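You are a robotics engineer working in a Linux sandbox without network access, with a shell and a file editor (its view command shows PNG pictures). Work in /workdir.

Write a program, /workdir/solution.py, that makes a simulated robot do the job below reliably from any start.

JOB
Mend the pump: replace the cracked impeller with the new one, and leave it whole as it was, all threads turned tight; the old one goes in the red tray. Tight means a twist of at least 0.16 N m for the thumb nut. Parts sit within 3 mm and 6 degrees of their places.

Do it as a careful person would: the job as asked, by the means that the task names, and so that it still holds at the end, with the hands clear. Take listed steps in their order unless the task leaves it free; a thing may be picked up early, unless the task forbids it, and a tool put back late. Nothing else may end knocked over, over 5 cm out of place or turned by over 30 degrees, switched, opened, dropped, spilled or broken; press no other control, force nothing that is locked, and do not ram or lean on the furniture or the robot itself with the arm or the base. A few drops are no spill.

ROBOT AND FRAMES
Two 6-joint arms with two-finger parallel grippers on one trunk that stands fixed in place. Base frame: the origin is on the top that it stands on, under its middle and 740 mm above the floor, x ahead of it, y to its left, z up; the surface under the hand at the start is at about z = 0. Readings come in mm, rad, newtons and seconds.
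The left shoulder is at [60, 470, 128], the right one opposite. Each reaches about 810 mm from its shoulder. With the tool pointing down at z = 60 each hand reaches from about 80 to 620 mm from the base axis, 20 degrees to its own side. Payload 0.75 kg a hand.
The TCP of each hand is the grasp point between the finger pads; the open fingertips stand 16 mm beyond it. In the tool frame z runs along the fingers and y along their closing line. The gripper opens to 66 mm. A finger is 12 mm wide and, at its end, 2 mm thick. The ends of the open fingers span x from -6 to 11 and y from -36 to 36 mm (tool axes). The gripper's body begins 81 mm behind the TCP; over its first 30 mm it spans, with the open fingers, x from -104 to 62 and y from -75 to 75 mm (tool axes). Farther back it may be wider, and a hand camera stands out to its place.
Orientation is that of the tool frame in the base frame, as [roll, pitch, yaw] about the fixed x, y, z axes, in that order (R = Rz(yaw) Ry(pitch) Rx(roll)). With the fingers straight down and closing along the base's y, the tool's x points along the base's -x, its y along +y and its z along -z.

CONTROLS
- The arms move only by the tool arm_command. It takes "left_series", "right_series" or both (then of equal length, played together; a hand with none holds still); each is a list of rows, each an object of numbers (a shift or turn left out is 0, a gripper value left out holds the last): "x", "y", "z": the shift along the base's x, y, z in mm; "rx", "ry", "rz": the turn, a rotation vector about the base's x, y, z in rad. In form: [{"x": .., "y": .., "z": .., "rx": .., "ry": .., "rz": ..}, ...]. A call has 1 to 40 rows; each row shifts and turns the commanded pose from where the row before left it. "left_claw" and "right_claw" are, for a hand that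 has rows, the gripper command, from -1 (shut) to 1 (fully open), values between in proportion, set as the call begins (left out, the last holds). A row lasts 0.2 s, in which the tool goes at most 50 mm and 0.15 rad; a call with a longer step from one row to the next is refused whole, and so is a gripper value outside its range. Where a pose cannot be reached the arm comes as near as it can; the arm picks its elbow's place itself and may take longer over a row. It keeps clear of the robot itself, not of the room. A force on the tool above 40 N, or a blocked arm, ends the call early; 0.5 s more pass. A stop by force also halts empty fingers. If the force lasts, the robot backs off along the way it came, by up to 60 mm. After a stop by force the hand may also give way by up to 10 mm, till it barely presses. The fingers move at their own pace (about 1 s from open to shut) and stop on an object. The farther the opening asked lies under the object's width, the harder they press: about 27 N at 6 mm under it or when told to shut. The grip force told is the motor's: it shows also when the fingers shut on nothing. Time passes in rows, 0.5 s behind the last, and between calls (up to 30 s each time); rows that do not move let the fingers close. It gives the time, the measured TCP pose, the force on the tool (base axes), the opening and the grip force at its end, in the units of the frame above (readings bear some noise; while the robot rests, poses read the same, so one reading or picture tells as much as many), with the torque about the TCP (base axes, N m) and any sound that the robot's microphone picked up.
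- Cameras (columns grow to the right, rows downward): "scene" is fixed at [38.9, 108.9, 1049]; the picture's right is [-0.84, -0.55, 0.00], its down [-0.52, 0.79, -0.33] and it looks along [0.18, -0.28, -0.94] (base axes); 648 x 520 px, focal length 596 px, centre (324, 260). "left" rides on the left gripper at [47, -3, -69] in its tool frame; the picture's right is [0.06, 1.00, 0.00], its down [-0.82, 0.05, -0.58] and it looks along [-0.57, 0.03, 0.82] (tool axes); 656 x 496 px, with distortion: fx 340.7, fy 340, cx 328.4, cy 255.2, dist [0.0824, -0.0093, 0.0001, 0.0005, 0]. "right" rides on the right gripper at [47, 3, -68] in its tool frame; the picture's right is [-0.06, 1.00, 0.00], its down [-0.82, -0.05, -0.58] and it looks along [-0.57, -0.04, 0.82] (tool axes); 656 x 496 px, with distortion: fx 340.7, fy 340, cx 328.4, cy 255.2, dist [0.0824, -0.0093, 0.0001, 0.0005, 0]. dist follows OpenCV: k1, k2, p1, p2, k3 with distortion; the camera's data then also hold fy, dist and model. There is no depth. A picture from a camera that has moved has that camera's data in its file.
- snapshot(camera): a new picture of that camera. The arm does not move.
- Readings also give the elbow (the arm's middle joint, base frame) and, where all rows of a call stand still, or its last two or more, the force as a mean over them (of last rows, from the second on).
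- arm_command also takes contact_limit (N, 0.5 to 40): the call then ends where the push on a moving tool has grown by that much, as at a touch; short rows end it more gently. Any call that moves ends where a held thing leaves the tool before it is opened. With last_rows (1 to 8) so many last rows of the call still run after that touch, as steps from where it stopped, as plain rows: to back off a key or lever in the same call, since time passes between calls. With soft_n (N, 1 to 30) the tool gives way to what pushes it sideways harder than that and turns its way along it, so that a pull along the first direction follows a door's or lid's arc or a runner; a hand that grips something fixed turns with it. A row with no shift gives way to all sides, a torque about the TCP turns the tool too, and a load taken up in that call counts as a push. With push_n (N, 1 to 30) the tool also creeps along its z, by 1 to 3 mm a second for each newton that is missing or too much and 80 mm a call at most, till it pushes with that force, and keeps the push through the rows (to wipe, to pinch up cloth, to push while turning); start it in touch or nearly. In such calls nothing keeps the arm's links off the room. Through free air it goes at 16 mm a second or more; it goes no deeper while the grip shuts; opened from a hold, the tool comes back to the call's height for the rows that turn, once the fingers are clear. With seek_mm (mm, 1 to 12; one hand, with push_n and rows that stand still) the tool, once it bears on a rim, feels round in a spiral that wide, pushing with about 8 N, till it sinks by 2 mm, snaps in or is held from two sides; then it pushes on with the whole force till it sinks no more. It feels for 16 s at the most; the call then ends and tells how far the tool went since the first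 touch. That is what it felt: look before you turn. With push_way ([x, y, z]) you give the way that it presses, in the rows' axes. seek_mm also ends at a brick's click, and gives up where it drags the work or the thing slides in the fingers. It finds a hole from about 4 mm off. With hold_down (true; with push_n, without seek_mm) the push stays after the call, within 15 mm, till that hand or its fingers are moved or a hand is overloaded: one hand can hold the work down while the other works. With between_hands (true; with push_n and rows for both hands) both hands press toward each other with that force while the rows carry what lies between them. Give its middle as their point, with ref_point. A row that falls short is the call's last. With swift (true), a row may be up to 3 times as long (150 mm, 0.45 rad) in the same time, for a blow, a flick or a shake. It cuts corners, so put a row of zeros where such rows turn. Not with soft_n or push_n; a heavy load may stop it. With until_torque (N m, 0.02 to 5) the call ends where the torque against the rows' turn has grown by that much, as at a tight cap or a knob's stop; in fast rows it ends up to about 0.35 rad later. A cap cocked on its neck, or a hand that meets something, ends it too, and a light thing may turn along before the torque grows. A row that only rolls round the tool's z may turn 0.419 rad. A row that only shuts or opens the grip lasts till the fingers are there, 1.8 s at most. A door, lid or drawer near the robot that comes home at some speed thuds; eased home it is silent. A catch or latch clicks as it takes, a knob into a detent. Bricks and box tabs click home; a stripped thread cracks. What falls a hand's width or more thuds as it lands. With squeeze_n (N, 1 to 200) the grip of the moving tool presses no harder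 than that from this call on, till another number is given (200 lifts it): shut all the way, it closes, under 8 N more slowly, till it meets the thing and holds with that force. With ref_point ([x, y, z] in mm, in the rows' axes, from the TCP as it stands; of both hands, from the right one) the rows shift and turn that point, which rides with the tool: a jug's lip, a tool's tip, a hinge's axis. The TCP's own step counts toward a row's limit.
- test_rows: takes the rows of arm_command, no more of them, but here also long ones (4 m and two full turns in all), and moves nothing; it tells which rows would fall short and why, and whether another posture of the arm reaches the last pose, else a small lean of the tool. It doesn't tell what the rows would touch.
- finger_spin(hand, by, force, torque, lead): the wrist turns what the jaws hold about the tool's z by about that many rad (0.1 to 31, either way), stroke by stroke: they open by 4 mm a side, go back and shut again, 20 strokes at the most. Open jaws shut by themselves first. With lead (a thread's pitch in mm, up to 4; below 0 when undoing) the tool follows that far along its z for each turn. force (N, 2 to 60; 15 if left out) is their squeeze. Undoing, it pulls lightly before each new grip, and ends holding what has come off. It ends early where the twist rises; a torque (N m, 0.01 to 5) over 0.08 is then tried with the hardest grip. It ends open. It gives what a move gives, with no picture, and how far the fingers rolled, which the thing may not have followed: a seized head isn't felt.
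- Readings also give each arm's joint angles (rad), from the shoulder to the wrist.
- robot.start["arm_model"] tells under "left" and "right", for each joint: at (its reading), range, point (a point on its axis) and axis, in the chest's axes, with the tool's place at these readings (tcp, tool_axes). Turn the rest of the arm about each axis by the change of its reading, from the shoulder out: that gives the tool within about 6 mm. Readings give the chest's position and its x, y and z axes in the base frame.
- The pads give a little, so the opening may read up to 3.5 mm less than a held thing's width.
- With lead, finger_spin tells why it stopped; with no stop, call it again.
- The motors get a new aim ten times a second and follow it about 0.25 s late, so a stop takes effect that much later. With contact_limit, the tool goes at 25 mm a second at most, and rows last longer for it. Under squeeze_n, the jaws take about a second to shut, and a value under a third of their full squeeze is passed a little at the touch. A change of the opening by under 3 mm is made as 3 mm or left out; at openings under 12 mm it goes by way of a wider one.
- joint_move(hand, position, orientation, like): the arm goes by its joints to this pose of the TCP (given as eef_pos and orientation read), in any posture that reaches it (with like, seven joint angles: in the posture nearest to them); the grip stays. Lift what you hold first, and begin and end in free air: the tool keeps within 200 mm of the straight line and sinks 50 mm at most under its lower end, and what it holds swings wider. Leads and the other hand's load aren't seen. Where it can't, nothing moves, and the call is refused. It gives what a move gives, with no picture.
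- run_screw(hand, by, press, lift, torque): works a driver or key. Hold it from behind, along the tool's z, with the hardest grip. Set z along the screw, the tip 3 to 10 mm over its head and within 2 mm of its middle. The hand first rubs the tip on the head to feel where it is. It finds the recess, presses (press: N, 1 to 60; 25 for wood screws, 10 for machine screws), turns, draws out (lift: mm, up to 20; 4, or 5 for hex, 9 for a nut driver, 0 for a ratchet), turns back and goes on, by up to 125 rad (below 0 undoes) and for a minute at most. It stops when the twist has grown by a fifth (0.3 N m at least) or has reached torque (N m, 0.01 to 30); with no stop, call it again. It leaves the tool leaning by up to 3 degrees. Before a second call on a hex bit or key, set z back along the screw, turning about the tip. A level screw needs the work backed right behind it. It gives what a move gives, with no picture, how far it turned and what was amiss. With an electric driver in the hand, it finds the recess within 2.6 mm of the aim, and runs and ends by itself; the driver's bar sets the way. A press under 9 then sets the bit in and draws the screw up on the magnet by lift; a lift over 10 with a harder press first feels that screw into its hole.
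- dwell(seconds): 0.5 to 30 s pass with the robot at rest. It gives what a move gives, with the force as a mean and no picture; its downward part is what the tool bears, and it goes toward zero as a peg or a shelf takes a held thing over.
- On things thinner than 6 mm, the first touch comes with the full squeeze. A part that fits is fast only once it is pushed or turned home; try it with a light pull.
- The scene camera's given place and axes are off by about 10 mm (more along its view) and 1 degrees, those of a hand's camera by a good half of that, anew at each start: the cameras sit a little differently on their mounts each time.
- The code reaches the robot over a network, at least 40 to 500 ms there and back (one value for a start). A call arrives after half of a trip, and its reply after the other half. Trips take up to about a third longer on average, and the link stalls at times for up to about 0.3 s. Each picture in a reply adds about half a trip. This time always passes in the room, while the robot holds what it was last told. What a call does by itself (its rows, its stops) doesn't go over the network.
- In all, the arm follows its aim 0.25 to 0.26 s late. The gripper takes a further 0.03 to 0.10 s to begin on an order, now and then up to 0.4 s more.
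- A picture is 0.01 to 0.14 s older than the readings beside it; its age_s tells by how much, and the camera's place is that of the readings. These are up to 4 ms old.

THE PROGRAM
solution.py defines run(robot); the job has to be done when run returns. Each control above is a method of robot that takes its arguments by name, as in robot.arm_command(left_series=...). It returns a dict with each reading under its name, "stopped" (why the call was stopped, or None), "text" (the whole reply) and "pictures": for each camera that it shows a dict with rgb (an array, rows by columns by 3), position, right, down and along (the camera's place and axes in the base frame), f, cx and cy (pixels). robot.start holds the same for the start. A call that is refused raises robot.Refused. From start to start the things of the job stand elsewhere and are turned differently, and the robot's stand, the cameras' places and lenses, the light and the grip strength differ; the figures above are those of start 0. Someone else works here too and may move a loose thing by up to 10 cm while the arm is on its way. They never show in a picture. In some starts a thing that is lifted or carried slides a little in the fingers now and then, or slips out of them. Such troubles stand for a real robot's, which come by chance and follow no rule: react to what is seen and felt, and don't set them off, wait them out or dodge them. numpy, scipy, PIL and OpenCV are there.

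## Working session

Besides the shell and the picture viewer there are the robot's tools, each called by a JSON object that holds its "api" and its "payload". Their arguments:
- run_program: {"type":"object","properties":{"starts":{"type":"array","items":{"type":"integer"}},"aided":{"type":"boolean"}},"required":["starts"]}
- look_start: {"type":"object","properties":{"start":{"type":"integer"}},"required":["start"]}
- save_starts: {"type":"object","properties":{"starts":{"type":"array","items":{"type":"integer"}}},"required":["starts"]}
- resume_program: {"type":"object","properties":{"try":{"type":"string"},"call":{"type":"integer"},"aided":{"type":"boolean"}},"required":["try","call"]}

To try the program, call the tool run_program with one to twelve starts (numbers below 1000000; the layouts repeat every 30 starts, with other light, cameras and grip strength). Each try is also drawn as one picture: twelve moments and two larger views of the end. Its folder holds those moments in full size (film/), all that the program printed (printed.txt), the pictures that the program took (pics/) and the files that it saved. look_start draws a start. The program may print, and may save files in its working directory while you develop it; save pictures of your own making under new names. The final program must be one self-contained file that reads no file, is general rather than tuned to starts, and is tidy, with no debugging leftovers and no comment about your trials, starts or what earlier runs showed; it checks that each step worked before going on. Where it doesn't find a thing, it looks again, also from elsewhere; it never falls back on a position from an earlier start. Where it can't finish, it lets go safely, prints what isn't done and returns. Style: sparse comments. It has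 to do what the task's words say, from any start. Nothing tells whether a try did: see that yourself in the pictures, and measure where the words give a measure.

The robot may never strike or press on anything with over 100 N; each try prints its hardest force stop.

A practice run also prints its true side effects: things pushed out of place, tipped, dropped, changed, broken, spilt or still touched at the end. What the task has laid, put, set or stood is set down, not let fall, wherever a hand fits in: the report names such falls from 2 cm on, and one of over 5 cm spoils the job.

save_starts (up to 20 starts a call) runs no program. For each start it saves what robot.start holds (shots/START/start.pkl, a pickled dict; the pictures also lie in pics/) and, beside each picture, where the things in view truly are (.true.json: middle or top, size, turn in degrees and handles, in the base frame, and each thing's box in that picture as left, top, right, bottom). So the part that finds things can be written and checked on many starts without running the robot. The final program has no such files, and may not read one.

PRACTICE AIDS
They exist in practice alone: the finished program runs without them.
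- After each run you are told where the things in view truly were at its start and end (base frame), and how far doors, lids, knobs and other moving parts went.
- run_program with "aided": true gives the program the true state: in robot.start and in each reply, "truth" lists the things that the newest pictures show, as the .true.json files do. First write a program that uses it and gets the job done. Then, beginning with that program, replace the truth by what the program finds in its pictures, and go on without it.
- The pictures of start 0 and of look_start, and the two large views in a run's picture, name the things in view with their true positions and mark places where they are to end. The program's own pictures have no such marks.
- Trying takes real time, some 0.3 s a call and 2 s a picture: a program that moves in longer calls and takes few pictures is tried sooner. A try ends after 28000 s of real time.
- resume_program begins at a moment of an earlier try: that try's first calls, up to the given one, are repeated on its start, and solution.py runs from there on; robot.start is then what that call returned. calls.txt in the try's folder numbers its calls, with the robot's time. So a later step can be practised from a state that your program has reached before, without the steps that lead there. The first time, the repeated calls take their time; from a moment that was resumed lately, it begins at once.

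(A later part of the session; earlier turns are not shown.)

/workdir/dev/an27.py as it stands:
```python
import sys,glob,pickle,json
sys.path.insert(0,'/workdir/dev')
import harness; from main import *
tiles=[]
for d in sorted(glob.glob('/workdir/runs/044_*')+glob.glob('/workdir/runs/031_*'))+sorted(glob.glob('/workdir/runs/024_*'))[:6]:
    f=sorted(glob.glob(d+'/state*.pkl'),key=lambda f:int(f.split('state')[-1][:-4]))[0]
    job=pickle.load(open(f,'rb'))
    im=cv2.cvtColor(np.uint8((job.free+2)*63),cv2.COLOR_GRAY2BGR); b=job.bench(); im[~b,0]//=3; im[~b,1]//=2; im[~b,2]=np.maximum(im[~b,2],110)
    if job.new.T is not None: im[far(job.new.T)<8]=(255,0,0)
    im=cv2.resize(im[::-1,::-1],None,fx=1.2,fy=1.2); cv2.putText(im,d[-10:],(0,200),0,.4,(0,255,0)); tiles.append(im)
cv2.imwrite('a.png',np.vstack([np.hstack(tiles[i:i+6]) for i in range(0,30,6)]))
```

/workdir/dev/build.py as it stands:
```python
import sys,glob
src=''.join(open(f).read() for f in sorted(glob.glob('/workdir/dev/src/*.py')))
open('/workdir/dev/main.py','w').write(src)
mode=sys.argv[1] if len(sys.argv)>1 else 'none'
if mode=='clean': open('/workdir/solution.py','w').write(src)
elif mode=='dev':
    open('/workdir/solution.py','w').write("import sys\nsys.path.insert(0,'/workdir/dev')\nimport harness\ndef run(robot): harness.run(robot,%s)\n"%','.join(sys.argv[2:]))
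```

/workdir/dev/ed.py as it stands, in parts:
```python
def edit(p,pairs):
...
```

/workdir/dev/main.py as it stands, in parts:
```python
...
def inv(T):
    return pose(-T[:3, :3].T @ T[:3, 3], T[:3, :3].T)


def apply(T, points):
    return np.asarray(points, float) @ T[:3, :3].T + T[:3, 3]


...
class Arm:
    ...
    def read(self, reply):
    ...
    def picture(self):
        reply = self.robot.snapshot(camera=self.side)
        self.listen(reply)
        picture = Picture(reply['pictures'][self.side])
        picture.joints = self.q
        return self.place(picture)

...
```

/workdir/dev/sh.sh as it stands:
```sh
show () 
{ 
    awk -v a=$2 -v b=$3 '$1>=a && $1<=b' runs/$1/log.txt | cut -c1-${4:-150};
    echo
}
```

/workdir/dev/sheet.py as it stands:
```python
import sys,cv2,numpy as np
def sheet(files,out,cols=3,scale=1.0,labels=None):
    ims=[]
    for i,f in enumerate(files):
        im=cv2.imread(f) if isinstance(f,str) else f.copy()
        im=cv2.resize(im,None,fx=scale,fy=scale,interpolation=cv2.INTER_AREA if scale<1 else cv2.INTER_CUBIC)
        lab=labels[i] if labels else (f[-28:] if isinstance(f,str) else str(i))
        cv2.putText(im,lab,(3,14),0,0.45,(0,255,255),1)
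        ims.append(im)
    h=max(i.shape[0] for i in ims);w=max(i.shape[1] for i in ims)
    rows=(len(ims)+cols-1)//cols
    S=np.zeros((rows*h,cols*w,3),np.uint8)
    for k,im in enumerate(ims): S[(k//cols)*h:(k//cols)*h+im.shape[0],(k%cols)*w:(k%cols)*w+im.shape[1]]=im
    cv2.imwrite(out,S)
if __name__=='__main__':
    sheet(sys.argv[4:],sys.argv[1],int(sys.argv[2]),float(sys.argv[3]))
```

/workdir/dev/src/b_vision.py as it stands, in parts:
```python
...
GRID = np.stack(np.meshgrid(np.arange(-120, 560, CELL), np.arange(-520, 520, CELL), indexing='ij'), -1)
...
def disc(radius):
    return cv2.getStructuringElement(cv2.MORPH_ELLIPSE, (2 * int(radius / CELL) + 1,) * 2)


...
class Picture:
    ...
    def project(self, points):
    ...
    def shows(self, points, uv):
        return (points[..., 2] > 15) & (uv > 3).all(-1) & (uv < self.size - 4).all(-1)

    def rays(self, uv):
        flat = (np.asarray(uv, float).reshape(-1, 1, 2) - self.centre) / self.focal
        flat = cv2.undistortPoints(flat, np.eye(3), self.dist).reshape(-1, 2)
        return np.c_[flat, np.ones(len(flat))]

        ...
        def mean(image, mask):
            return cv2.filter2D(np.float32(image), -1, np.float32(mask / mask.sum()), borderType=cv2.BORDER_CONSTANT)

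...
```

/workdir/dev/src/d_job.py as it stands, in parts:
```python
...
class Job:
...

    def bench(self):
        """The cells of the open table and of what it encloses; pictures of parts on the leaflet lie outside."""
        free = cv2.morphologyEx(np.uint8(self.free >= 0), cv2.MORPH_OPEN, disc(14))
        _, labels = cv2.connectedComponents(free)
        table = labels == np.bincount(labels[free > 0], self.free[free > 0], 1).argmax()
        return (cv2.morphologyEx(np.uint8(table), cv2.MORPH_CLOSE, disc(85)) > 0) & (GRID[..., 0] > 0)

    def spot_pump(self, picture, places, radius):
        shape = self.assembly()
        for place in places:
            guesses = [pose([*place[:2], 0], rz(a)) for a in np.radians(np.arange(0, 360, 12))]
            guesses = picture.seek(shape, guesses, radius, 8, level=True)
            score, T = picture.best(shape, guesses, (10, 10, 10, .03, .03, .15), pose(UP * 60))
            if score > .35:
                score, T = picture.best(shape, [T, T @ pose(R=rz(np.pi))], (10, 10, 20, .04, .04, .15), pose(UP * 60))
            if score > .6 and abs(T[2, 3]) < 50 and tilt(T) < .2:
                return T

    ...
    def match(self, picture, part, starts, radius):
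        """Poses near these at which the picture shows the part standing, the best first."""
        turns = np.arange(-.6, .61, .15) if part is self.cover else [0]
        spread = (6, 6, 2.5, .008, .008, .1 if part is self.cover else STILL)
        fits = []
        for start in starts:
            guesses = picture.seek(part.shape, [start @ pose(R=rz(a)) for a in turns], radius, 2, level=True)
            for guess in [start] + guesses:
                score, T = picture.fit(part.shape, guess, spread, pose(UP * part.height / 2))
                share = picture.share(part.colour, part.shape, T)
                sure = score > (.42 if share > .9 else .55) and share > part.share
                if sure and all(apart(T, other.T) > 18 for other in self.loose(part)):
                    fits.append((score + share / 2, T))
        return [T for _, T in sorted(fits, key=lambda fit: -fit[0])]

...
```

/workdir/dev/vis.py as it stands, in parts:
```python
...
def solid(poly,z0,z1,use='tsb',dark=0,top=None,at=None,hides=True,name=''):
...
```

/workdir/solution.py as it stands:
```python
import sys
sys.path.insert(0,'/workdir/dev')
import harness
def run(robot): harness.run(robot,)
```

```bash
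cd /workdir; python - <<'E'
import json,glob
import numpy as np
rows={}
for s in range(30):
    f=glob.glob('shots/%d/pics/*scene*.true.json'%s)[0]
    d=json.load(open(f))
    if s==0: print(type(d)); print(str(d)[:1500])
    things=d if isinstance(d,list) else d.get('things') or d.get('truth')
    for t in things:
        c=t.get('centre') or t.get('top')
        rows.setdefault(t['name'],[]).append(c)
for k,v in rows.items():
    v=np.array(v); print(k,len(v),v.min(0).round(),v.max(0).round())
E
grep -h "match" runs/044_*/log.txt runs/031_*/log.txt | grep -v NONE | sed -E 's/.*match ([a-z ]+) \[.*sc ([0-9.]+) share ([0-9.]+).*/\1|\2|\3/' | python -c "
import sys,numpy as np
d={}
for l in sys.stdin:
    a,b,c=l.strip().split('|'); d.setdefault(a,[]).append((float(b),float(c)))
for k,v in d.items():
    v=np.array(v); print(k,len(v),np.percentile(v[:,0],[0,2,10,25,50]).round(2),np.percentile(v[:,1],[0,2,10,25,50]).round(2))
"; . dev/sh.sh; grep -n "match thumb" runs/044_start91/log.txt | cut -c1-170
```

```text
<class 'dict'>
{'time_s': 0.0, 'things': [{'name': 'drain pump', 'centre': [171.0, -21.0, 49.0], 'size': [140.0, 90.0, 97.0], 'yaw': -135.0, 'tilt': 0, 'foot_top_z': [0.0, 97.0], 'box': [246, 330, 335, 400]}, {'name': 'new impeller', 'centre': [246.0, 227.0, 20.0], 'size': [42.0, 42.0, 31.0], 'yaw': 174.0, 'tilt': 0, 'foot_top_z': [4.0, 35.0], 'box': [151, 454, 178, 482]}, {'name': 'pump cover', 'centre': [167.0, -17.0, 100.0], 'size': [123.0, 57.0, 56.0], 'yaw': -135.0, 'tilt': 0, 'foot_top_z': [72.0, 128.0], 'box': [257, 343, 321, 379]}, {'name': 'shaft cap', 'centre': [167.0, -17.0, 96.0], 'size': [15.0, 15.0, 14.0], 'yaw': -135.0, 'tilt': 0, 'foot_top_z': [89.0, 103.0], 'box': [282, 353, 292, 360]}, {'name': 'thumb nut', 'centre': [204.0, 19.0, 93.0], 'size':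 [27.0, 27.0, 31.0], 'yaw': -135.0, 'tilt': 0, 'foot_top_z': [78.0, 109.0], 'box': [245, 355, 264, 374]}, {'name': 'thumb nut', 'centre': [131.0, -54.0, 93.0], 'size': [27.0, 27.0, 31.0], 'yaw': -135.0, 'tilt': 0, 'foot_top_z': [78.0, 109.0], 'box': [311, 341, 329, 360]}, {'name': 'red tray', 'top': [219.0, -236.0, 4.0], 'size': [114.0, 104.0], 'yaw': -61.0}, {'name': 'small red t-shirt', 'centre': [446.0, 204.0, 11.0], 'corners': [[346.0, 114.0, 17.0], [549.0, 107.0, 2.0], [546.0, 299.0, 10.0], [351.0, 292.0, 19.0]], 'top_z': 34.0, 'own_corners': [[555.0, 231.0, 12.0], [555.0, 157.0, 8.0], [476.0, 138.0, 9.0], [474.0, 269.0, 11.0]], 'lies_open': 0.27, 'neck': [558.0, 209.0, 8.0], 'box': [0, 316, 159, 451]}, {'name': 'spares tray', 
drain pump 30 [125. -71.  49.] [309. 105.  49.]
new impeller 30 [  67. -296.   20.] [272. 336.  20.]
pump cover 30 [120. -73. 100.] [304. 105. 100.]
shaft cap 15 [120. -73.  96.] [299.  71.  96.]
thumb nut 60 [ 104. -122.   93.] [307. 157.  93.]
red tray 59 [  68. -275.    4.] [279. 228.   7.]
small red t-shirt 27 [296. 204.  11.] [446. 254.  11.]
spares tray 29 [  67. -296.    7.] [272. 336.   7.]
pump leaflet 27 [ 450. -228.  133.] [ 604. -101.  133.]
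new impeller 82 [0.71 0.75 0.81 0.83 0.87] [0.81 0.89 0.94 0.96 0.97]
thumb nut 155 [0.57 0.68 0.75 0.79 0.83] [0.41 0.88 0.97 0.99 1.  ]
cover 68 [0.65 0.71 0.83 0.9  0.94] [0.19 0.19 0.2  0.21 0.21]
shaft cap 74 [0.75 0.78 0.84 0.87 0.92] [0.38 0.58 0.71 0.76 0.8 ]
cracked impeller 22 [0.66 0.67 0.68 0.72 0.74] [0.95 0.95 0.95 0.95 0.96]
83: 64  134    match thumb nut [278.8  29.4  -0.3] yaw 139 sc 0.72 share 1.00 thumb_n[283,37,16]/-142/0 thumb_n[142,-33,93]/-81/0
142:111  232    match thumb nut [252.3 -75.6   0.7] yaw 101 sc 0.73 share 0.99 thumb_n[283,37,16]/-142/0 thumb_n[257,-70,16]/-179/0
388:283  468    match thumb nut [278.7  28.5  -0.9] yaw 139 sc 0.77 share 0.99 thumb_n[283,37,16]/-142/0 thumb_n[257,-70,16]/-179/0
392:286  473    match thumb nut NONE thumb_n[271,-14,16]/-142/0 thumb_n[257,-70,16]/-179/0
393:286  473    match thumb nut [ 432.3 -120.1   -1.7] yaw 139 sc 0.57 share 0.41 thumb_n[271,-14,16]/-142/0 thumb_n[257,-70,16]/-179/0
408:295  492    match thumb nut NONE thumb_n[271,-14,16]/-142/0 thumb_n[257,-70,16]/-179/0
409:295  492    match thumb nut [ 394.8 -199.     0. ] yaw 139 sc 0.67 share 0.97 thumb_n[271,-14,16]/-142/0 thumb_n[257,-70,16]/-179/0
412:297  495    match thumb nut NONE thumb_n[271,-14,16]/-142/0 thumb_n[257,-70,16]/-179/0
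413:297  495    match thumb nut NONE thumb_n[271,-14,16]/-142/0 thumb_n[257,-70,16]/-179/0
428:307  517    match thumb nut NONE thumb_n[271,-14,16]/-142/0 thumb_n[257,-70,16]/-179/0
429:307  517    match thumb nut NONE thumb_n[271,-14,16]/-142/0 thumb_n[257,-70,16]/-179/0
432:311  524    match thumb nut NONE thumb_n[271,-14,16]/-142/0 thumb_n[257,-70,16]/-179/0
433:311  524    match thumb nut [265.9 -16.7  -1. ] yaw 139 sc 0.87 share 0.91 thumb_n[271,-14,16]/-142/0 thumb_n[257,-70,16]/-179/0
436:314  531    match thumb nut [264.4 -20.8  -1.2] yaw 139 sc 0.75 share 1.00 thumb_n[271,-14,16]/-142/0 thumb_n[257,-70,16]/-179/0
440:317  535    match thumb nut [264.3 -21.4  -0.7] yaw 139 sc 0.75 share 1.00 thumb_n[271,-14,16]/-142/0 thumb_n[257,-70,16]/-179/0
526:409  673    match thumb nut [252.1 -74.3  -0.1] yaw 101 sc 0.78 share 1.00 thumb_n[125,70,93]/174/0 thumb_n[257,-70,16]/-179/0
530:412  677    match thumb nut [252.2 -74.7   0.6] yaw 101 sc 0.69 share 0.99 thumb_n[125,70,93]/174/0 thumb_n[257,-70,16]/-179/0
```

```bash
cd /workdir/dev; sed -n 276,293p src/d_job.py; python lv.py 44.91 3 .7 283 286 295 297 307 311
```

```text
        """For each cell of the grid, how much bare table a part would have around it there."""
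        free = cv2.morphologyEx(np.uint8(self.free > 0), cv2.MORPH_CLOSE, np.ones((3, 3), np.uint8))
        rooms = [cv2.distanceTransform(free, cv2.DIST_L2, 5) * CELL, far(self.pump) - 90, far(pose()) - 95,
                 GRID[..., 0] - 30] + [far(T) - 95 for T in (self.tray, self.new.T) if T is not None]
        room = np.minimum.reduce(rooms) - part.radius / 2
        for other in self.loose(part):
            room = np.minimum(room, far(other.T) - other.radius - part.radius)
        return room

    def free_spot(self, arm, part):
        """A bare place on the table with room for the hand."""
        room, reach = self.room(part), far(pose(arm.shoulder))
        score = np.minimum(room, 55) - .06 * far(self.pump) - .15 * np.maximum(GRID[..., 0] - 300, 0)
        score[(reach < 200) | (reach > 510) | (room < 15)] = -np.inf
        if score.max() == -np.inf:
            raise Trouble(f'there is no room for the {part.name}')
        return pose([*GRID[np.unravel_index(score.argmax(), score.shape)], 0])
```

View /workdir/dev/a.png

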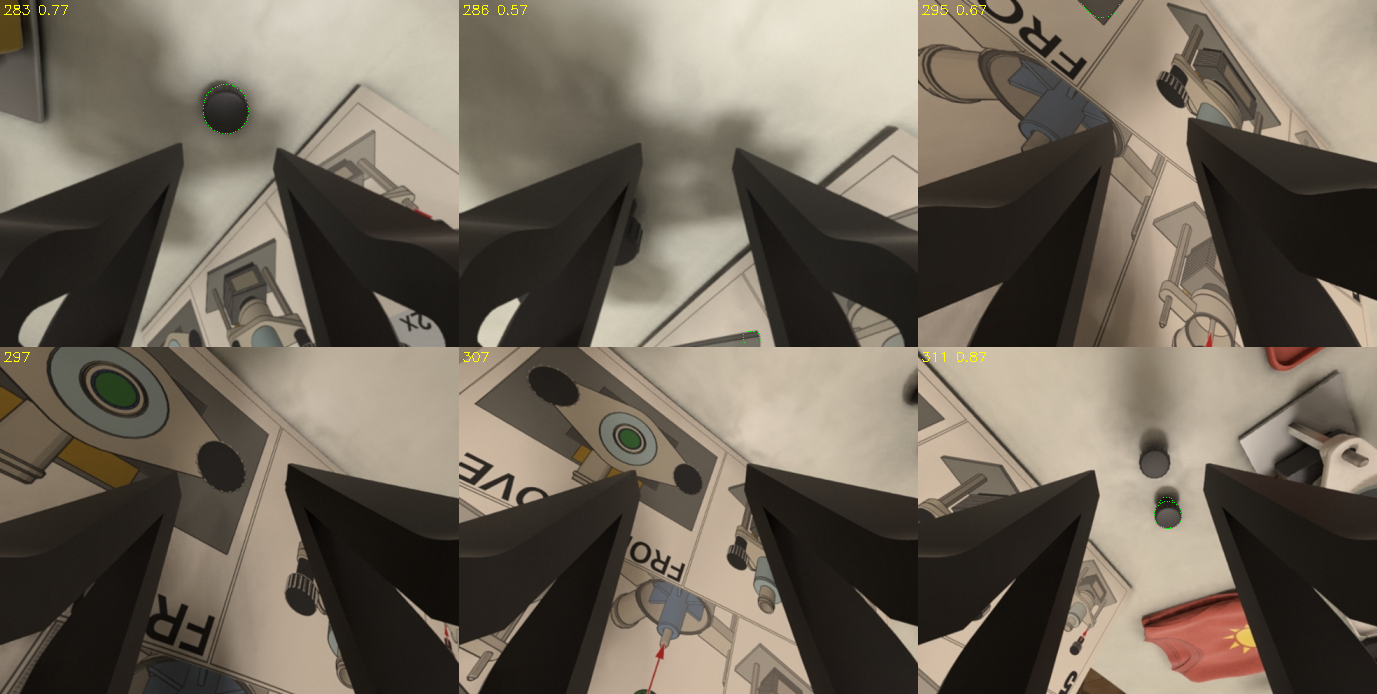

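```bash
cd /workdir/dev; python - <<'E'
from ed import edit
edit('d_job.py',[
(('''    def bench(self):''','''    def spot_pump'''),'''    def bench(self):
        """Where a part may stand: near the robot, or on the open table. Pictures of parts on the leaflet lie outside."""
        free = cv2.morphologyEx(np.uint8(self.free >= 0), cv2.MORPH_OPEN, disc(14))
        _, labels = cv2.connectedComponents(free)
        table = labels == np.bincount(labels[free > 0], self.free[free > 0], 1).argmax()
        table, ahead = cv2.morphologyEx(np.uint8(table), cv2.MORPH_CLOSE, disc(40)) > 0, GRID[..., 0]
        return (ahead > 0) & (ahead < np.where(table, 430, 320))

'''),
('''                sure = score > (.42 if share > .9 else .55) and share > part.share
''','''                sure = score > (.42 if share > .9 else .55) and share > part.share and picture.frames(part.shape, T)
'''),
])
edit('b_vision.py',[
('''    def rays(self, uv):''','''    def frames(self, shape, T):
        points = apply(inv(self.pose) @ T, np.concatenate([solid.corners for solid in shape]))
        return self.shows(points, self.project(points)).mean() > .6

    def rays(self, uv):'''),
])
E
sed -n '/def bench/,/def spot_pump/p' src/d_job.py; cat ed.py; python build.py none; python an27.py
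```

```text
    def bench(self):
        """Where a part may stand: near the robot, or on the open table. Pictures of parts on the leaflet lie outside."""
        free = cv2.morphologyEx(np.uint8(self.free >= 0), cv2.MORPH_OPEN, disc(14))
        _, labels = cv2.connectedComponents(free)
        table = labels == np.bincount(labels[free > 0], self.free[free > 0], 1).argmax()
        table, ahead = cv2.morphologyEx(np.uint8(table), cv2.MORPH_CLOSE, disc(40)) > 0, GRID[..., 0]
        return (ahead > 0) & (ahead < np.where(table, 430, 320))

    def spot_pump(self, picture, places, radius):
def edit(p,pairs):
    p='/workdir/dev/src/'+p; s=open(p).read()
    for a,b in pairs:
        if isinstance(a,tuple):
            i=s.index(a[0]); j=s.index(a[1],i) if a[1] else len(s); s=s[:i]+b+s[j:]
        else:
            assert s.count(a)==1,(s.count(a),a); s=s.replace(a,b)
    open(p,'w').write(s)
```

View /workdir/dev/a.png

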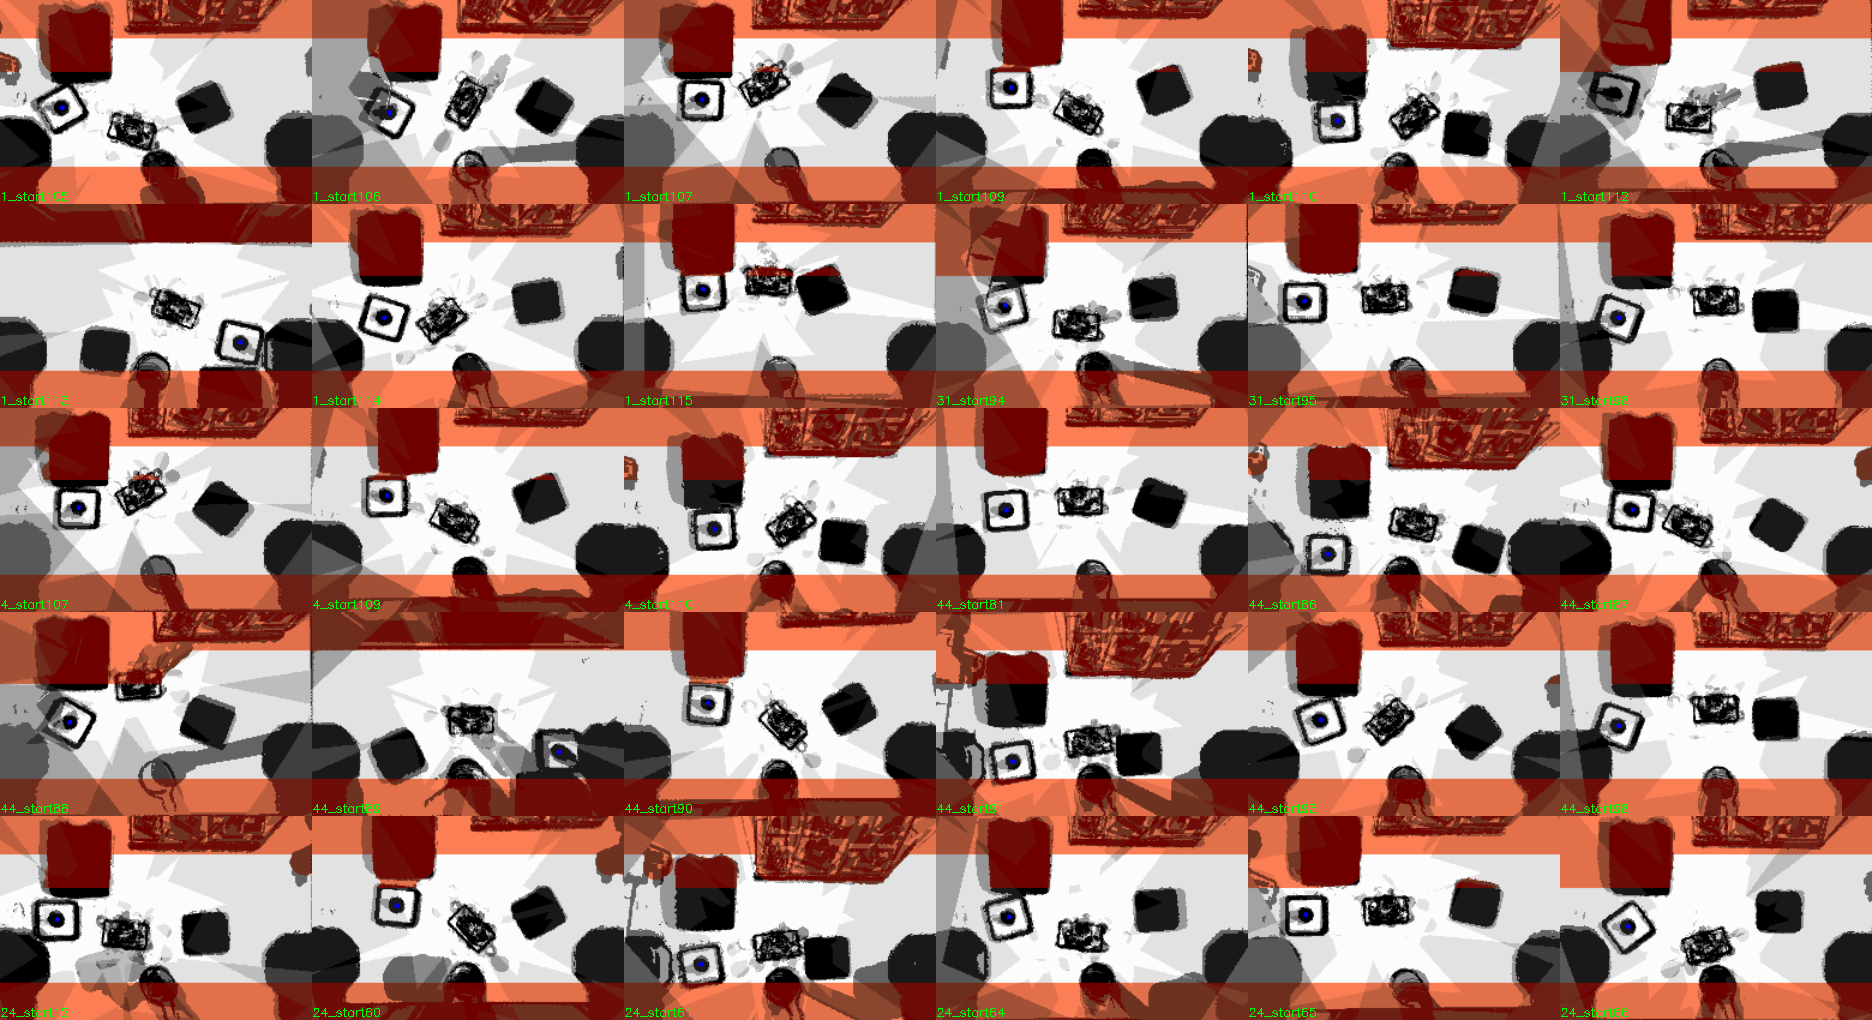

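```bash
cd /workdir; python dev/build.py clean; python -c "import ast;ast.parse(open('solution.py').read())"; wc solution.py; awk 'length>120' solution.py | wc -l
```

```text
 1512  8535 70276 solution.py
3
```

{"api": "run_program", "payload": {"starts": [120,121,122,123,124,125,126,127,128,129,130,131]}}

```text
start 120: the program ran to its end; ended at 699 s after 478 calls; force stops 0; side effects: none; picture: runs/045_start120/film.png
truly, at the start (base frame, mm): drain pump middle [171.0, -21.0, 49.0], turned -135.0 degrees; new impeller middle [246.0, 227.0, 20.0], turned 174.0 degrees; pump cover middle [167.0, -17.0, 100.0], turned -135.0 degrees; shaft cap middle [167.0, -17.0, 96.0], turned -135.0 degrees; thumb nut middle [204.0, 19.0, 93.0], turned -135.0 degrees; thumb nut middle [131.0, -54.0, 93.0], turned -135.0 degrees; red tray top [219.0, -236.0, 4.0], turned -61.0 degrees; red tray middle [219.0, -236.0, 7.0], turned -61.0 degrees; pump leaflet middle [602.0, -228.0, 133.0], turned -88.0 degrees; spares tray middle [246.0, 227.0, 7.0], turned -96.0 degrees; small red t-shirt middle [446.0, 204.0, 11.0], its own corners (two of the hem, then the upper outer ends) [[555.0, 231.0, 12.0], [555.0, 157.0, 8.0], [476.0, 138.0, 9.0], [474.0, 269.0, 11.0]], the middle of its top edge [558.0, 209.0, 8.0], 27% lying open
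truly, at the end (base frame, mm): drain pump middle [171.0, -22.0, 49.0], turned -135.0 degrees; pump cover middle [167.0, -19.0, 100.0], turned -135.0 degrees; shaft cap middle [167.0, -18.0, 96.0], turned -135.0 degrees; thumb nut middle [204.0, 18.0, 93.0], turned 124.0 degrees; thumb nut middle [130.0, -55.0, 93.0], turned 132.0 degrees; cracked impeller middle [221.0, -237.0, 20.0], turned -152.0 degrees; red tray top [219.0, -236.0, 4.0], turned -61.0 degrees; red tray middle [219.0, -236.0, 7.0], turned -61.0 degrees; spares tray middle [246.0, 227.0, 7.0], turned -96.0 degrees; small red t-shirt middle [446.0, 204.0, 11.0], its own corners (two of the hem, then the upper outer ends) [[555.0, 231.0, 12.0], [555.0, 157.0, 8.0], [476.0, 138.0, 9.0], [474.0, 269.0, 11.0]], the middle of its top edge [558.0, 209.0, 8.0], 27% lying open

start 121: the program ran to its end; ended at 728 s after 454 calls; force stops 0; side effects: none; picture: runs/045_start121/film.png
truly, at the start (base frame, mm): drain pump middle [138.0, 18.0, 49.0], turned -83.0 degrees; new impeller middle [67.0, 267.0, 20.0], turned -170.0 degrees; pump cover middle [133.0, 17.0, 100.0], turned -83.0 degrees; shaft cap middle [133.0, 17.0, 96.0], turned -83.0 degrees; thumb nut middle [127.0, 69.0, 93.0], turned -83.0 degrees; thumb nut middle [139.0, -35.0, 93.0], turned -83.0 degrees; red tray top [92.0, -146.0, 4.0], turned -87.0 degrees; pump leaflet middle [450.0, -120.0, 133.0], turned -90.0 degrees; small red t-shirt middle [296.0, 254.0, 11.0], its own corners (two of the hem, then the upper outer ends) [[405.0, 281.0, 12.0], [405.0, 207.0, 8.0], [326.0, 188.0, 9.0], [324.0, 319.0, 11.0]], the middle of its top edge [408.0, 259.0, 8.0], 27% lying open; red tray middle [92.0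, -146.0, 7.0], turned -87.0 degrees; spares tray middle [67.0, 267.0, 7.0], turned -80.0 degrees
truly, at the end (base frame, mm): drain pump middle [139.0, 18.0, 49.0], turned -82.0 degrees; pump cover middle [134.0, 17.0, 100.0], turned -82.0 degrees; shaft cap middle [134.0, 18.0, 96.0], turned -81.0 degrees; thumb nut middle [127.0, 69.0, 93.0], turned 174.0 degrees; thumb nut middle [142.0, -34.0, 93.0], turned 170.0 degrees; cracked impeller middle [93.0, -145.0, 20.0], turned -71.0 degrees; red tray top [92.0, -146.0, 4.0], turned -87.0 degrees; small red t-shirt middle [296.0, 254.0, 11.0], its own corners (two of the hem, then the upper outer ends) [[405.0, 281.0, 12.0], [405.0, 207.0, 8.0], [326.0, 188.0, 9.0], [324.0, 319.0, 11.0]], the middle of its top edge [408.0, 259.0, 8.0], 27% lying open; spares tray middle [67.0, 267.0, 7.0], turned -80.0 degrees; red tray middle [92.0, -146.0, 7.0], turned -87.0 degrees; pump leaflet middle [450.0, -120.0, 133.0], turned -90.0 degrees

start 122: the program ran to its end; ended at 755 s after 445 calls; force stops 0; side effects: none; picture: runs/045_start122/film.png
truly, at the start (base frame, mm): drain pump middle [193.0, -31.0, 49.0], turned 114.0 degrees; new impeller middle [99.0, -258.0, 20.0], turned -24.0 degrees; pump cover middle [197.0, -29.0, 100.0], turned 114.0 degrees; shaft cap middle [197.0, -29.0, 96.0], turned 114.0 degrees; thumb nut middle [218.0, -76.0, 93.0], turned 114.0 degrees; thumb nut middle [176.0, 19.0, 93.0], turned 114.0 degrees; red tray top [135.0, 172.0, 4.0], turned 88.0 degrees; red tray middle [135.0, 172.0, 7.0], turned 88.0 degrees; spares tray middle [99.0, -258.0, 7.0], turned 66.0 degrees
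truly, at the end (base frame, mm): drain pump middle [197.0, -29.0, 49.0], turned 116.0 degrees; pump cover middle [202.0, -27.0, 100.0], turned 116.0 degrees; shaft cap middle [201.0, -27.0, 96.0], turned 116.0 degrees; thumb nut middle [225.0, -74.0, 93.0], turned 11.0 degrees; thumb nut middle [178.0, 19.0, 93.0], turned 16.0 degrees; cracked impeller middle [137.0, 171.0, 20.0], turned 118.0 degrees; red tray top [135.0, 172.0, 4.0], turned 88.0 degrees; spares tray middle [99.0, -258.0, 7.0], turned 66.0 degrees; red tray middle [135.0, 172.0, 7.0], turned 88.0 degrees; small red t-shirt middle [-96.0, -254.0, 11.0], its own corners (two of the hem, then the upper outer ends) [[-205.0, -281.0, 12.0], [-205.0, -207.0, 8.0], [-126.0, -188.0, 9.0], [-124.0, -319.0, 11.0]], the middle of its top edge [-208.0, -259.0, 8.0], 27% lying open

start 123: the program ran to its end; ended at 746 s after 461 calls; force stops 0; side effects: none; picture: runs/045_start123/film.png
truly, at the start (base frame, mm): drain pump middle [207.0, 58.0, 49.0], turned -49.0 degrees; new impeller middle [206.0, 281.0, 20.0], turned -162.0 degrees; pump cover middle [203.0, 55.0, 100.0], turned -49.0 degrees; thumb nut middle [169.0, 94.0, 93.0], turned -49.0 degrees; thumb nut middle [237.0, 15.0, 93.0], turned -49.0 degrees; red tray top [169.0, -221.0, 4.0], turned -51.0 degrees; small red t-shirt middle [396.0, 254.0, 11.0], its own corners (two of the hem, then the upper outer ends) [[505.0, 281.0, 12.0], [505.0, 207.0, 8.0], [426.0, 188.0, 9.0], [424.0, 319.0, 11.0]], the middle of its top edge [508.0, 259.0, 8.0], 27% lying open; pump leaflet middle [555.0, -123.0, 133.0], turned -89.0 degrees; spares tray middle [206.0, 281.0, 7.0], turned -72.0 degrees; red tray middle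 [169.0, -221.0, 7.0], turned -51.0 degrees
truly, at the end (base frame, mm): drain pump middle [149.0, 48.0, 49.0], turned -93.0 degrees; pump cover middle [144.0, 49.0, 100.0], turned -93.0 degrees; shaft cap middle [143.0, 48.0, 96.0], turned -94.0 degrees; thumb nut middle [146.0, 100.0, 93.0], turned 25.0 degrees; thumb nut middle [141.0, -4.0, 93.0], turned 157.0 degrees; cracked impeller middle [167.0, -219.0, 20.0], turned -110.0 degrees; red tray top [169.0, -221.0, 4.0], turned -51.0 degrees; spares tray middle [206.0, 281.0, 7.0], turned -72.0 degrees; red tray middle [169.0, -221.0, 7.0], turned -51.0 degrees; small red t-shirt middle [396.0, 254.0, 11.0], its own corners (two of the hem, then the upper outer ends) [[505.0, 281.0, 12.0], [505.0, 207.0, 8.0], [426.0, 188.0, 9.0], [424.0, 319.0, 11.0]], the middle of its top edge [508.0, 259.0, 8.0], 27% lying open
Trouble: the pump is not where it was.

start 124: the program ran to its end; ended at 747 s after 414 calls; force stops 0; side effects: none; picture: runs/045_start124/film.png
truly, at the start (base frame, mm): drain pump middle [152.0, 55.0, 49.0], turned -96.0 degrees; new impeller middle [209.0, 290.0, 20.0], turned -167.0 degrees; pump cover middle [147.0, 55.0, 100.0], turned -96.0 degrees; thumb nut middle [153.0, 107.0, 93.0], turned -96.0 degrees; thumb nut middle [141.0, 4.0, 93.0], turned -96.0 degrees; red tray top [234.0, -198.0, 4.0], turned -84.0 degrees; pump leaflet middle [550.0, -120.0, 133.0], turned -90.0 degrees; red tray middle [234.0, -198.0, 7.0], turned -84.0 degrees; small red t-shirt middle [396.0, 254.0, 11.0], its own corners (two of the hem, then the upper outer ends) [[505.0, 281.0, 12.0], [505.0, 207.0, 8.0], [426.0, 188.0, 9.0], [424.0, 319.0, 11.0]], the middle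 of its top edge [508.0, 259.0, 8.0], 27% lying open; spares tray middle [209.0, 290.0, 7.0], turned -77.0 degrees
truly, at the end (base frame, mm): drain pump middle [151.0, 54.0, 49.0], turned -93.0 degrees; pump cover middle [147.0, 54.0, 100.0], turned -94.0 degrees; shaft cap middle [146.0, 54.0, 96.0], turned -95.0 degrees; thumb nut middle [149.0, 106.0, 93.0], turned 157.0 degrees; thumb nut middle [143.0, 2.0, 93.0], turned 160.0 degrees; cracked impeller middle [231.0, -199.0, 20.0], turned -115.0 degrees; red tray top [234.0, -198.0, 4.0], turned -84.0 degrees; spares tray middle [209.0, 290.0, 7.0], turned -77.0 degrees; small red t-shirt middle [396.0, 254.0, 11.0], its own corners (two of the hem, then the upper outer ends) [[505.0, 281.0, 12.0], [505.0, 207.0, 8.0], [426.0, 188.0, 9.0], [424.0, 319.0, 11.0]], the middle of its top edge [508.0, 259.0, 8.0], 27% lying open; red tray middle [234.0, -198.0, 7.0], turned -84.0 degrees

start 125: the program ran to its end; ended at 740 s after 452 calls; force stops 0; side effects: none; picture: runs/045_start125/film.png
truly, at the start (base frame, mm): drain pump middle [254.0, 71.0, 49.0], turned -87.0 degrees; new impeller middle [239.0, 336.0, 20.0], turned 180.0 degrees; pump cover middle [249.0, 71.0, 100.0], turned -87.0 degrees; shaft cap middle [249.0, 71.0, 96.0], turned -87.0 degrees; thumb nut middle [246.0, 123.0, 93.0], turned -87.0 degrees; thumb nut middle [251.0, 19.0, 93.0], turned -87.0 degrees; red tray top [271.0, -223.0, 4.0], turned -102.0 degrees; small red t-shirt middle [446.0, 254.0, 11.0], its own corners (two of the hem, then the upper outer ends) [[555.0, 281.0, 12.0], [555.0, 207.0, 8.0], [476.0, 188.0, 9.0], [474.0, 319.0, 11.0]], the middle of its top edge [558.0, 259.0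, 8.0], 27% lying open; spares tray middle [239.0, 336.0, 7.0], turned -90.0 degrees; red tray middle [271.0, -223.0, 7.0], turned -102.0 degrees; pump leaflet middle [604.0, -101.0, 133.0], turned -89.0 degrees
truly, at the end (base frame, mm): drain pump middle [248.0, 75.0, 49.0], turned -87.0 degrees; pump cover middle [242.0, 75.0, 100.0], turned -87.0 degrees; shaft cap middle [243.0, 75.0, 96.0], turned -88.0 degrees; thumb nut middle [240.0, 127.0, 93.0], turned 172.0 degrees; thumb nut middle [245.0, 23.0, 93.0], turned 171.0 degrees; cracked impeller middle [270.0, -222.0, 20.0], turned -108.0 degrees; red tray top [271.0, -223.0, 4.0], turned -102.0 degrees; spares tray middle [239.0, 336.0, 7.0], turned -90.0 degrees; red tray middle [271.0, -223.0, 7.0], turned -102.0 degrees; small red t-shirt middle [446.0, 254.0, 11.0], its own corners (two of the hem, then the upper outer ends) [[555.0, 281.0, 12.0], [555.0, 207.0, 8.0], [476.0, 188.0, 9.0], [474.0, 319.0, 11.0]], the middle of its top edge [558.0, 259.0, 8.0], 27% lying open

start 126: the program ran to its end; ended at 731 s after 451 calls; force stops 0; side effects: none; picture: runs/045_start126/film.png
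truly, at the start (base frame, mm): drain pump middle [125.0, 38.0, 49.0], turned -73.0 degrees; new impeller middle [178.0, 293.0, 20.0], turned -144.0 degrees; pump cover middle [120.0, 37.0, 100.0], turned -73.0 degrees; shaft cap middle [120.0, 37.0, 96.0], turned -73.0 degrees; thumb nut middle [104.0, 86.0, 93.0], turned -73.0 degrees; thumb nut middle [135.0, -13.0, 93.0], turned -73.0 degrees; red tray top [235.0, -200.0, 4.0], turned -90.0 degrees; small red t-shirt middle [396.0, 254.0, 11.0], its own corners (two of the hem, then the upper outer ends) [[505.0, 281.0, 12.0], [505.0, 207.0, 8.0], [426.0, 188.0, 9.0], [424.0, 319.0, 11.0]], the middle of its top edge [508.0, 259.0, 8.0], 27% lying open; red tray middle [235.0, -200.0, 7.0], turned -90.0 degrees; pump leaflet middle [553.0, -128.0, 133.0], turned -90.0 degrees; spares tray middle [178.0, 293.0, 7.0], turned -54.0 degrees
truly, at the end (base frame, mm): drain pump middle [129.0, 31.0, 49.0], turned -81.0 degrees; new impeller middle [124.0, 31.0, 73.0], turned -180.0 degrees; pump cover middle [123.0, 32.0, 100.0], turned -81.0 degrees; shaft cap middle [123.0, 31.0, 96.0], turned -77.0 degrees; thumb nut middle [115.0, 82.0, 93.0], turned 170.0 degrees; thumb nut middle [132.0, -21.0, 93.0], turned 123.0 degrees; cracked impeller middle [233.0, -203.0, 20.0], turned -103.0 degrees; red tray top [235.0, -200.0, 4.0], turned -90.0 degrees; spares tray middle [178.0, 293.0, 7.0], turned -54.0 degrees; red tray middle [235.0, -200.0, 7.0], turned -90.0 degrees; small red t-shirt middle [396.0, 254.0, 11.0], its own corners (two of the hem, then the upper outer ends) [[505.0, 281.0, 12.0], [505.0, 207.0, 8.0], [426.0, 188.0, 9.0], [424.0, 319.0, 11.0]], the middle of its top edge [508.0, 259.0, 8.0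], 27% lying open
Trouble: the thumb nut is not where it was.

start 127: the program ran to its end; ended at 811 s after 511 calls; force stops 0; side effects: none; picture: runs/045_start127/film.png
truly, at the start (base frame, mm): drain pump middle [151.0, 42.0, 49.0], turned -30.0 degrees; new impeller middle [167.0, 230.0, 20.0], turned 175.0 degrees; pump cover middle [149.0, 38.0, 100.0], turned -30.0 degrees; thumb nut middle [104.0, 64.0, 93.0], turned -30.0 degrees; thumb nut middle [194.0, 12.0, 93.0], turned -30.0 degrees; red tray top [184.0, -260.0, 4.0], turned -72.0 degrees; small red t-shirt middle [396.0, 204.0, 11.0], its own corners (two of the hem, then the upper outer ends) [[505.0, 231.0, 12.0], [505.0, 157.0, 8.0], [426.0, 138.0, 9.0], [424.0, 269.0, 11.0]], the middle of its top edge [508.0, 209.0, 8.0], 27% lying open; pump leaflet middle [550.0, -170.0, 133.0], turned -90.0 degrees; red tray middle [184.0, -260.0, 7.0], turned -72.0 degrees; spares tray middle [167.0, 230.0, 7.0], turned -95.0 degrees
truly, at the end (base frame, mm): drain pump middle [154.0, 41.0, 49.0], turned -29.0 degrees; new impeller middle [151.0, 37.0, 73.0], turned -172.0 degrees; pump cover middle [152.0, 36.0, 100.0], turned -29.0 degrees; shaft cap middle [151.0, 37.0, 96.0], turned -26.0 degrees; thumb nut middle [106.0, 62.0, 93.0], turned 8.0 degrees; thumb nut middle [197.0, 12.0, 93.0], turned -131.0 degrees; cracked impeller middle [183.0, -261.0, 20.0], turned -52.0 degrees; red tray top [184.0, -260.0, 4.0], turned -72.0 degrees; red tray middle [184.0, -260.0, 7.0], turned -72.0 degrees; spares tray middle [167.0, 230.0, 7.0], turned -95.0 degrees; small red t-shirt middle [396.0, 204.0, 11.0], its own corners (two of the hem, then the upper outer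 ends) [[505.0, 231.0, 12.0], [505.0, 157.0, 8.0], [426.0, 138.0, 9.0], [424.0, 269.0, 11.0]], the middle of its top edge [508.0, 209.0, 8.0], 27% lying open; pump leaflet middle [550.0, -170.0, 133.0], turned -90.0 degrees

start 128: the program ran to its end; ended at 779 s after 485 calls; force stops 0; side effects: none; picture: runs/045_start128/film.png
truly, at the start (base frame, mm): drain pump middle [249.0, 13.0, 49.0], turned -89.0 degrees; new impeller middle [188.0, 334.0, 20.0], turned 160.0 degrees; pump cover middle [243.0, 12.0, 100.0], turned -89.0 degrees; thumb nut middle [242.0, 64.0, 93.0], turned -89.0 degrees; thumb nut middle [245.0, -40.0, 93.0], turned -89.0 degrees; red tray top [213.0, -183.0, 4.0], turned -88.0 degrees; small red t-shirt middle [396.0, 254.0, 11.0], its own corners (two of the hem, then the upper outer ends) [[505.0, 281.0, 12.0], [505.0, 207.0, 8.0], [426.0, 188.0, 9.0], [424.0, 319.0, 11.0]], the middle of its top edge [508.0, 259.0, 8.0], 27% lying open; red tray middle [213.0, -183.0, 7.0], turned -88.0 degrees; pump leaflet middle [551.0, -129.0, 133.0], turned -90.0 degrees; spares tray middle [188.0, 334.0, 7.0], turned -110.0 degrees
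truly, at the end (base frame, mm): drain pump middle [280.0, 25.0, 49.0], turned -52.0 degrees; pump cover middle [275.0, 21.0, 100.0], turned -52.0 degrees; thumb nut middle [244.0, 63.0, 93.0], turned 80.0 degrees; thumb nut middle [307.0, -19.0, 93.0], turned -158.0 degrees; cracked impeller middle [215.0, -185.0, 20.0], turned -58.0 degrees; red tray top [214.0, -182.0, 4.0], turned -88.0 degrees; spares tray middle [188.0, 334.0, 7.0], turned -110.0 degrees; red tray middle [214.0, -182.0, 7.0], turned -88.0 degrees; small red t-shirt middle [396.0, 254.0, 11.0], its own corners (two of the hem, then the upper outer ends) [[505.0, 281.0, 12.0], [505.0, 207.0, 8.0], [426.0, 188.0, 9.0], [424.0, 319.0, 11.0]], the middle of its top edge [508.0, 259.0, 8.0], 27% lying open
Trouble: the pump is not where it was.

start 129: the program ran to its end; ended at 823 s after 431 calls; force stops 0; side effects: none; picture: runs/045_start129/film.png
truly, at the start (base frame, mm): drain pump middle [141.0, -64.0, 49.0], turned -95.0 degrees; new impeller middle [119.0, 205.0, 20.0], turned 176.0 degrees; pump cover middle [136.0, -63.0, 100.0], turned -95.0 degrees; thumb nut middle [140.0, -11.0, 93.0], turned -95.0 degrees; thumb nut middle [132.0, -115.0, 93.0], turned -95.0 degrees; red tray top [141.0, -269.0, 4.0], turned -85.0 degrees; small red t-shirt middle [346.0, 204.0, 11.0], its own corners (two of the hem, then the upper outer ends) [[455.0, 231.0, 12.0], [455.0, 157.0, 8.0], [376.0, 138.0, 9.0], [374.0, 269.0, 11.0]], the middle of its top edge [458.0, 209.0, 8.0], 27% lying open; pump leaflet middle [502.0, -188.0, 133.0], turned -89.0 degrees; red tray middle [141.0, -269.0, 7.0], turned -85.0 degrees; spares tray middle [119.0, 205.0, 7.0],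 turned -94.0 degrees
truly, at the end (base frame, mm): drain pump middle [145.0, -66.0, 49.0], turned -98.0 degrees; new impeller middle [139.0, -66.0, 73.0], turned 169.0 degrees; pump cover middle [139.0, -65.0, 100.0], turned -98.0 degrees; shaft cap middle [139.0, -66.0, 96.0], turned -96.0 degrees; thumb nut middle [147.0, -14.0, 93.0], turned 173.0 degrees; thumb nut middle [132.0, -117.0, 93.0], turned 172.0 degrees; cracked impeller middle [143.0, -268.0, 20.0], turned -109.0 degrees; red tray top [142.0, -269.0, 4.0], turned -85.0 degrees; red tray middle [142.0, -269.0, 7.0], turned -85.0 degrees; spares tray middle [119.0, 205.0, 7.0], turned -94.0 degrees; small red t-shirt middle [346.0, 204.0, 11.0], its own corners (two of the hem, then the upper outer ends) [[455.0, 231.0, 12.0], [455.0, 157.0, 8.0], [376.0, 138.0, 9.0], [374.0, 269.0, 11.0]], the middle of its top edge [458.0, 209.0, 8.0], 27% lying open; pump leaflet middle [502.0, -188.0, 133.0], turned -89.0 degrees

start 130: the program ran to its end; ended at 781 s after 432 calls; force stops 0; side effects: none; picture: runs/045_start130/film.png
truly, at the start (base frame, mm): drain pump middle [219.0, -61.0, 49.0], turned -53.0 degrees; new impeller middle [93.0, 233.0, 20.0], turned -167.0 degrees; pump cover middle [215.0, -64.0, 100.0], turned -53.0 degrees; thumb nut middle [184.0, -23.0, 93.0], turned -53.0 degrees; thumb nut middle [246.0, -106.0, 93.0], turned -53.0 degrees; red tray top [77.0, -275.0, 4.0], turned -89.0 degrees; pump leaflet middle [451.0, -159.0, 133.0], turned -89.0 degrees; small red t-shirt middle [296.0, 204.0, 11.0], its own corners (two of the hem, then the upper outer ends) [[405.0, 231.0, 12.0], [405.0, 157.0, 8.0], [326.0, 138.0, 9.0], [324.0, 269.0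, 11.0]], the middle of its top edge [408.0, 209.0, 8.0], 27% lying open; red tray middle [77.0, -275.0, 7.0], turned -89.0 degrees; spares tray middle [93.0, 233.0, 7.0], turned -77.0 degrees
truly, at the end (base frame, mm): drain pump middle [208.0, -59.0, 49.0], turned -62.0 degrees; new impeller middle [203.0, -62.0, 73.0], turned -166.0 degrees; pump cover middle [204.0, -61.0, 100.0], turned -62.0 degrees; thumb nut middle [179.0, -16.0, 93.0], turned -168.0 degrees; thumb nut middle [228.0, -107.0, 93.0], turned -156.0 degrees; cracked impeller middle [81.0, -277.0, 20.0], turned -35.0 degrees; red tray top [77.0, -275.0, 4.0], turned -89.0 degrees; red tray middle [77.0, -275.0, 7.0], turned -89.0 degrees; spares tray middle [93.0, 233.0, 7.0], turned -77.0 degrees; small red t-shirt middle [296.0, 204.0, 11.0], its own corners (two of the hem, then the upper outer ends) [[405.0, 231.0, 12.0], [405.0, 157.0, 8.0], [326.0, 138.0, 9.0], [324.0, 269.0, 11.0]], the middle of its top edge [408.0, 209.0, 8.0], 27% lying open; pump leaflet middle [451.0, -159.0, 133.0], turned -89.0 degrees

start 131: the program ran to its end; ended at 672 s after 448 calls; force stops 0; side effects: none; picture: runs/045_start131/film.png
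truly, at the start (base frame, mm): drain pump middle [224.0, 85.0, 49.0], turned -77.0 degrees; new impeller middle [203.0, 274.0, 20.0], turned -155.0 degrees; pump cover middle [219.0, 84.0, 100.0], turned -77.0 degrees; thumb nut middle [207.0, 135.0, 93.0], turned -77.0 degrees; thumb nut middle [230.0, 34.0, 93.0], turned -77.0 degrees; red tray top [204.0, -211.0, 4.0], turned -65.0 degrees; pump leaflet middle [551.0, -151.0, 133.0], turned -89.0 degrees; small red t-shirt middle [396.0, 254.0, 11.0], its own corners (two of the hem, then the upper outer ends) [[505.0, 281.0, 12.0], [505.0, 207.0, 8.0], [426.0, 188.0, 9.0], [424.0, 319.0, 11.0]], the middle of its top edge [508.0, 259.0, 8.0], 27% lying open; spares tray middle [203.0, 274.0, 7.0], turned -65.0 degrees; red tray middle [204.0, -211.0, 7.0], turned -65.0 degrees
truly, at the end (base frame, mm): drain pump middle [226.0, 83.0, 49.0], turned -74.0 degrees; pump cover middle [222.0, 82.0, 100.0], turned -74.0 degrees; thumb nut middle [207.0, 132.0, 93.0], turned -168.0 degrees; thumb nut middle [236.0, 32.0, 93.0], turned 178.0 degrees; cracked impeller middle [203.0, -210.0, 20.0], turned -84.0 degrees; red tray top [204.0, -210.0, 4.0], turned -65.0 degrees; spares tray middle [203.0, 274.0, 7.0], turned -65.0 degrees; red tray middle [204.0, -210.0, 7.0], turned -65.0 degrees; small red t-shirt middle [396.0, 254.0, 11.0], its own corners (two of the hem, then the upper outer ends) [[505.0, 281.0, 12.0], [505.0, 207.0, 8.0], [426.0, 188.0, 9.0], [424.0, 319.0, 11.0]], the middle of its top edge [508.0, 259.0, 8.0], 27% lying open; pump leaflet middle [551.0, -151.0, 133.0], turned -89.0 degrees
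```

```bash
cd /workdir; cp solution.py dev/solution_045.py; ls runs/045_start123; head -c 1200 runs/045_start123/calls.txt; echo; tail -n 22 runs/045_start123/calls.txt | cut -c1-260
```

```text
calls.txt
film
film.png
pics
printed.txt
solution.py
1 1.7 s joint_move
2 3.5 s joint_move
3 3.7 s snapshot
4 4.3 s snapshot
5 8.8 s arm_command
6 8.9 s snapshot
7 12.9 s arm_command
8 13.0 s snapshot
9 17.1 s arm_command
10 17.2 s snapshot
11 17.9 s snapshot
12 20.0 s joint_move
13 25.1 s arm_command
14 25.2 s snapshot
15 29.4 s arm_command
16 29.5 s snapshot
17 33.5 s arm_command
18 33.6 s snapshot
19 36.6 s joint_move
20 43.1 s arm_command
21 43.2 s snapshot
22 45.2 s arm_command
23 47.3 s arm_command
24 47.4 s snapshot
25 48.6 s arm_command
26 49.7 s arm_command
27 50.5 s arm_command
28 52.2 s arm_command
29 53.2 s arm_command
30 54.1 s arm_command
31 56.5 s arm_command
32 57.6 s arm_command
33 61.0 s arm_command
34 65.1 s arm_command
35 65.2 s snapshot
36 67.0 s arm_command
37 69.5 s arm_command
38 73.5 s arm_command
39 73.6 s snapshot
40 76.3 s arm_command
41 76.5 s snapshot
42 80.1 s arm_command
43 80.2 s snapshot
44 82.1 s arm_command
45 84.3 s arm_command
46 84.4 s snapshot
47 85.8 s arm_command
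48 86.6 s arm_command
49 88.3 s arm_command
50 89.3 s arm_command
51 91.8 s arm_command
52 92.8 s arm_command
53 96.5 s arm_command
54 100.5 s arm_command
55 100.6 s snapshot
56 101.9 s arm_command
57 102.7 s arm_command
58 106.8 s a
440 716.2 s arm_command
441 719.6 s arm_command
442 720.7 s arm_command
443 724.7 s arm_command
444 724.9 s snapshot
445 726.7 s arm_command
446 727.6 s arm_command
447 729.2 s arm_command
448 730.3 s arm_command
449 731.1 s arm_command
450 732.2 s arm_command
451 733.2 s arm_command
452 734.3 s arm_command
453 735.3 s arm_command
454 736.4 s arm_command
455 737.2 s arm_command
456 738.2 s arm_command
457 739.3 s arm_command
458 741.0 s arm_command
459 742.8 s arm_command
460 742.9 s snapshot
461 745.6 s joint_move
```

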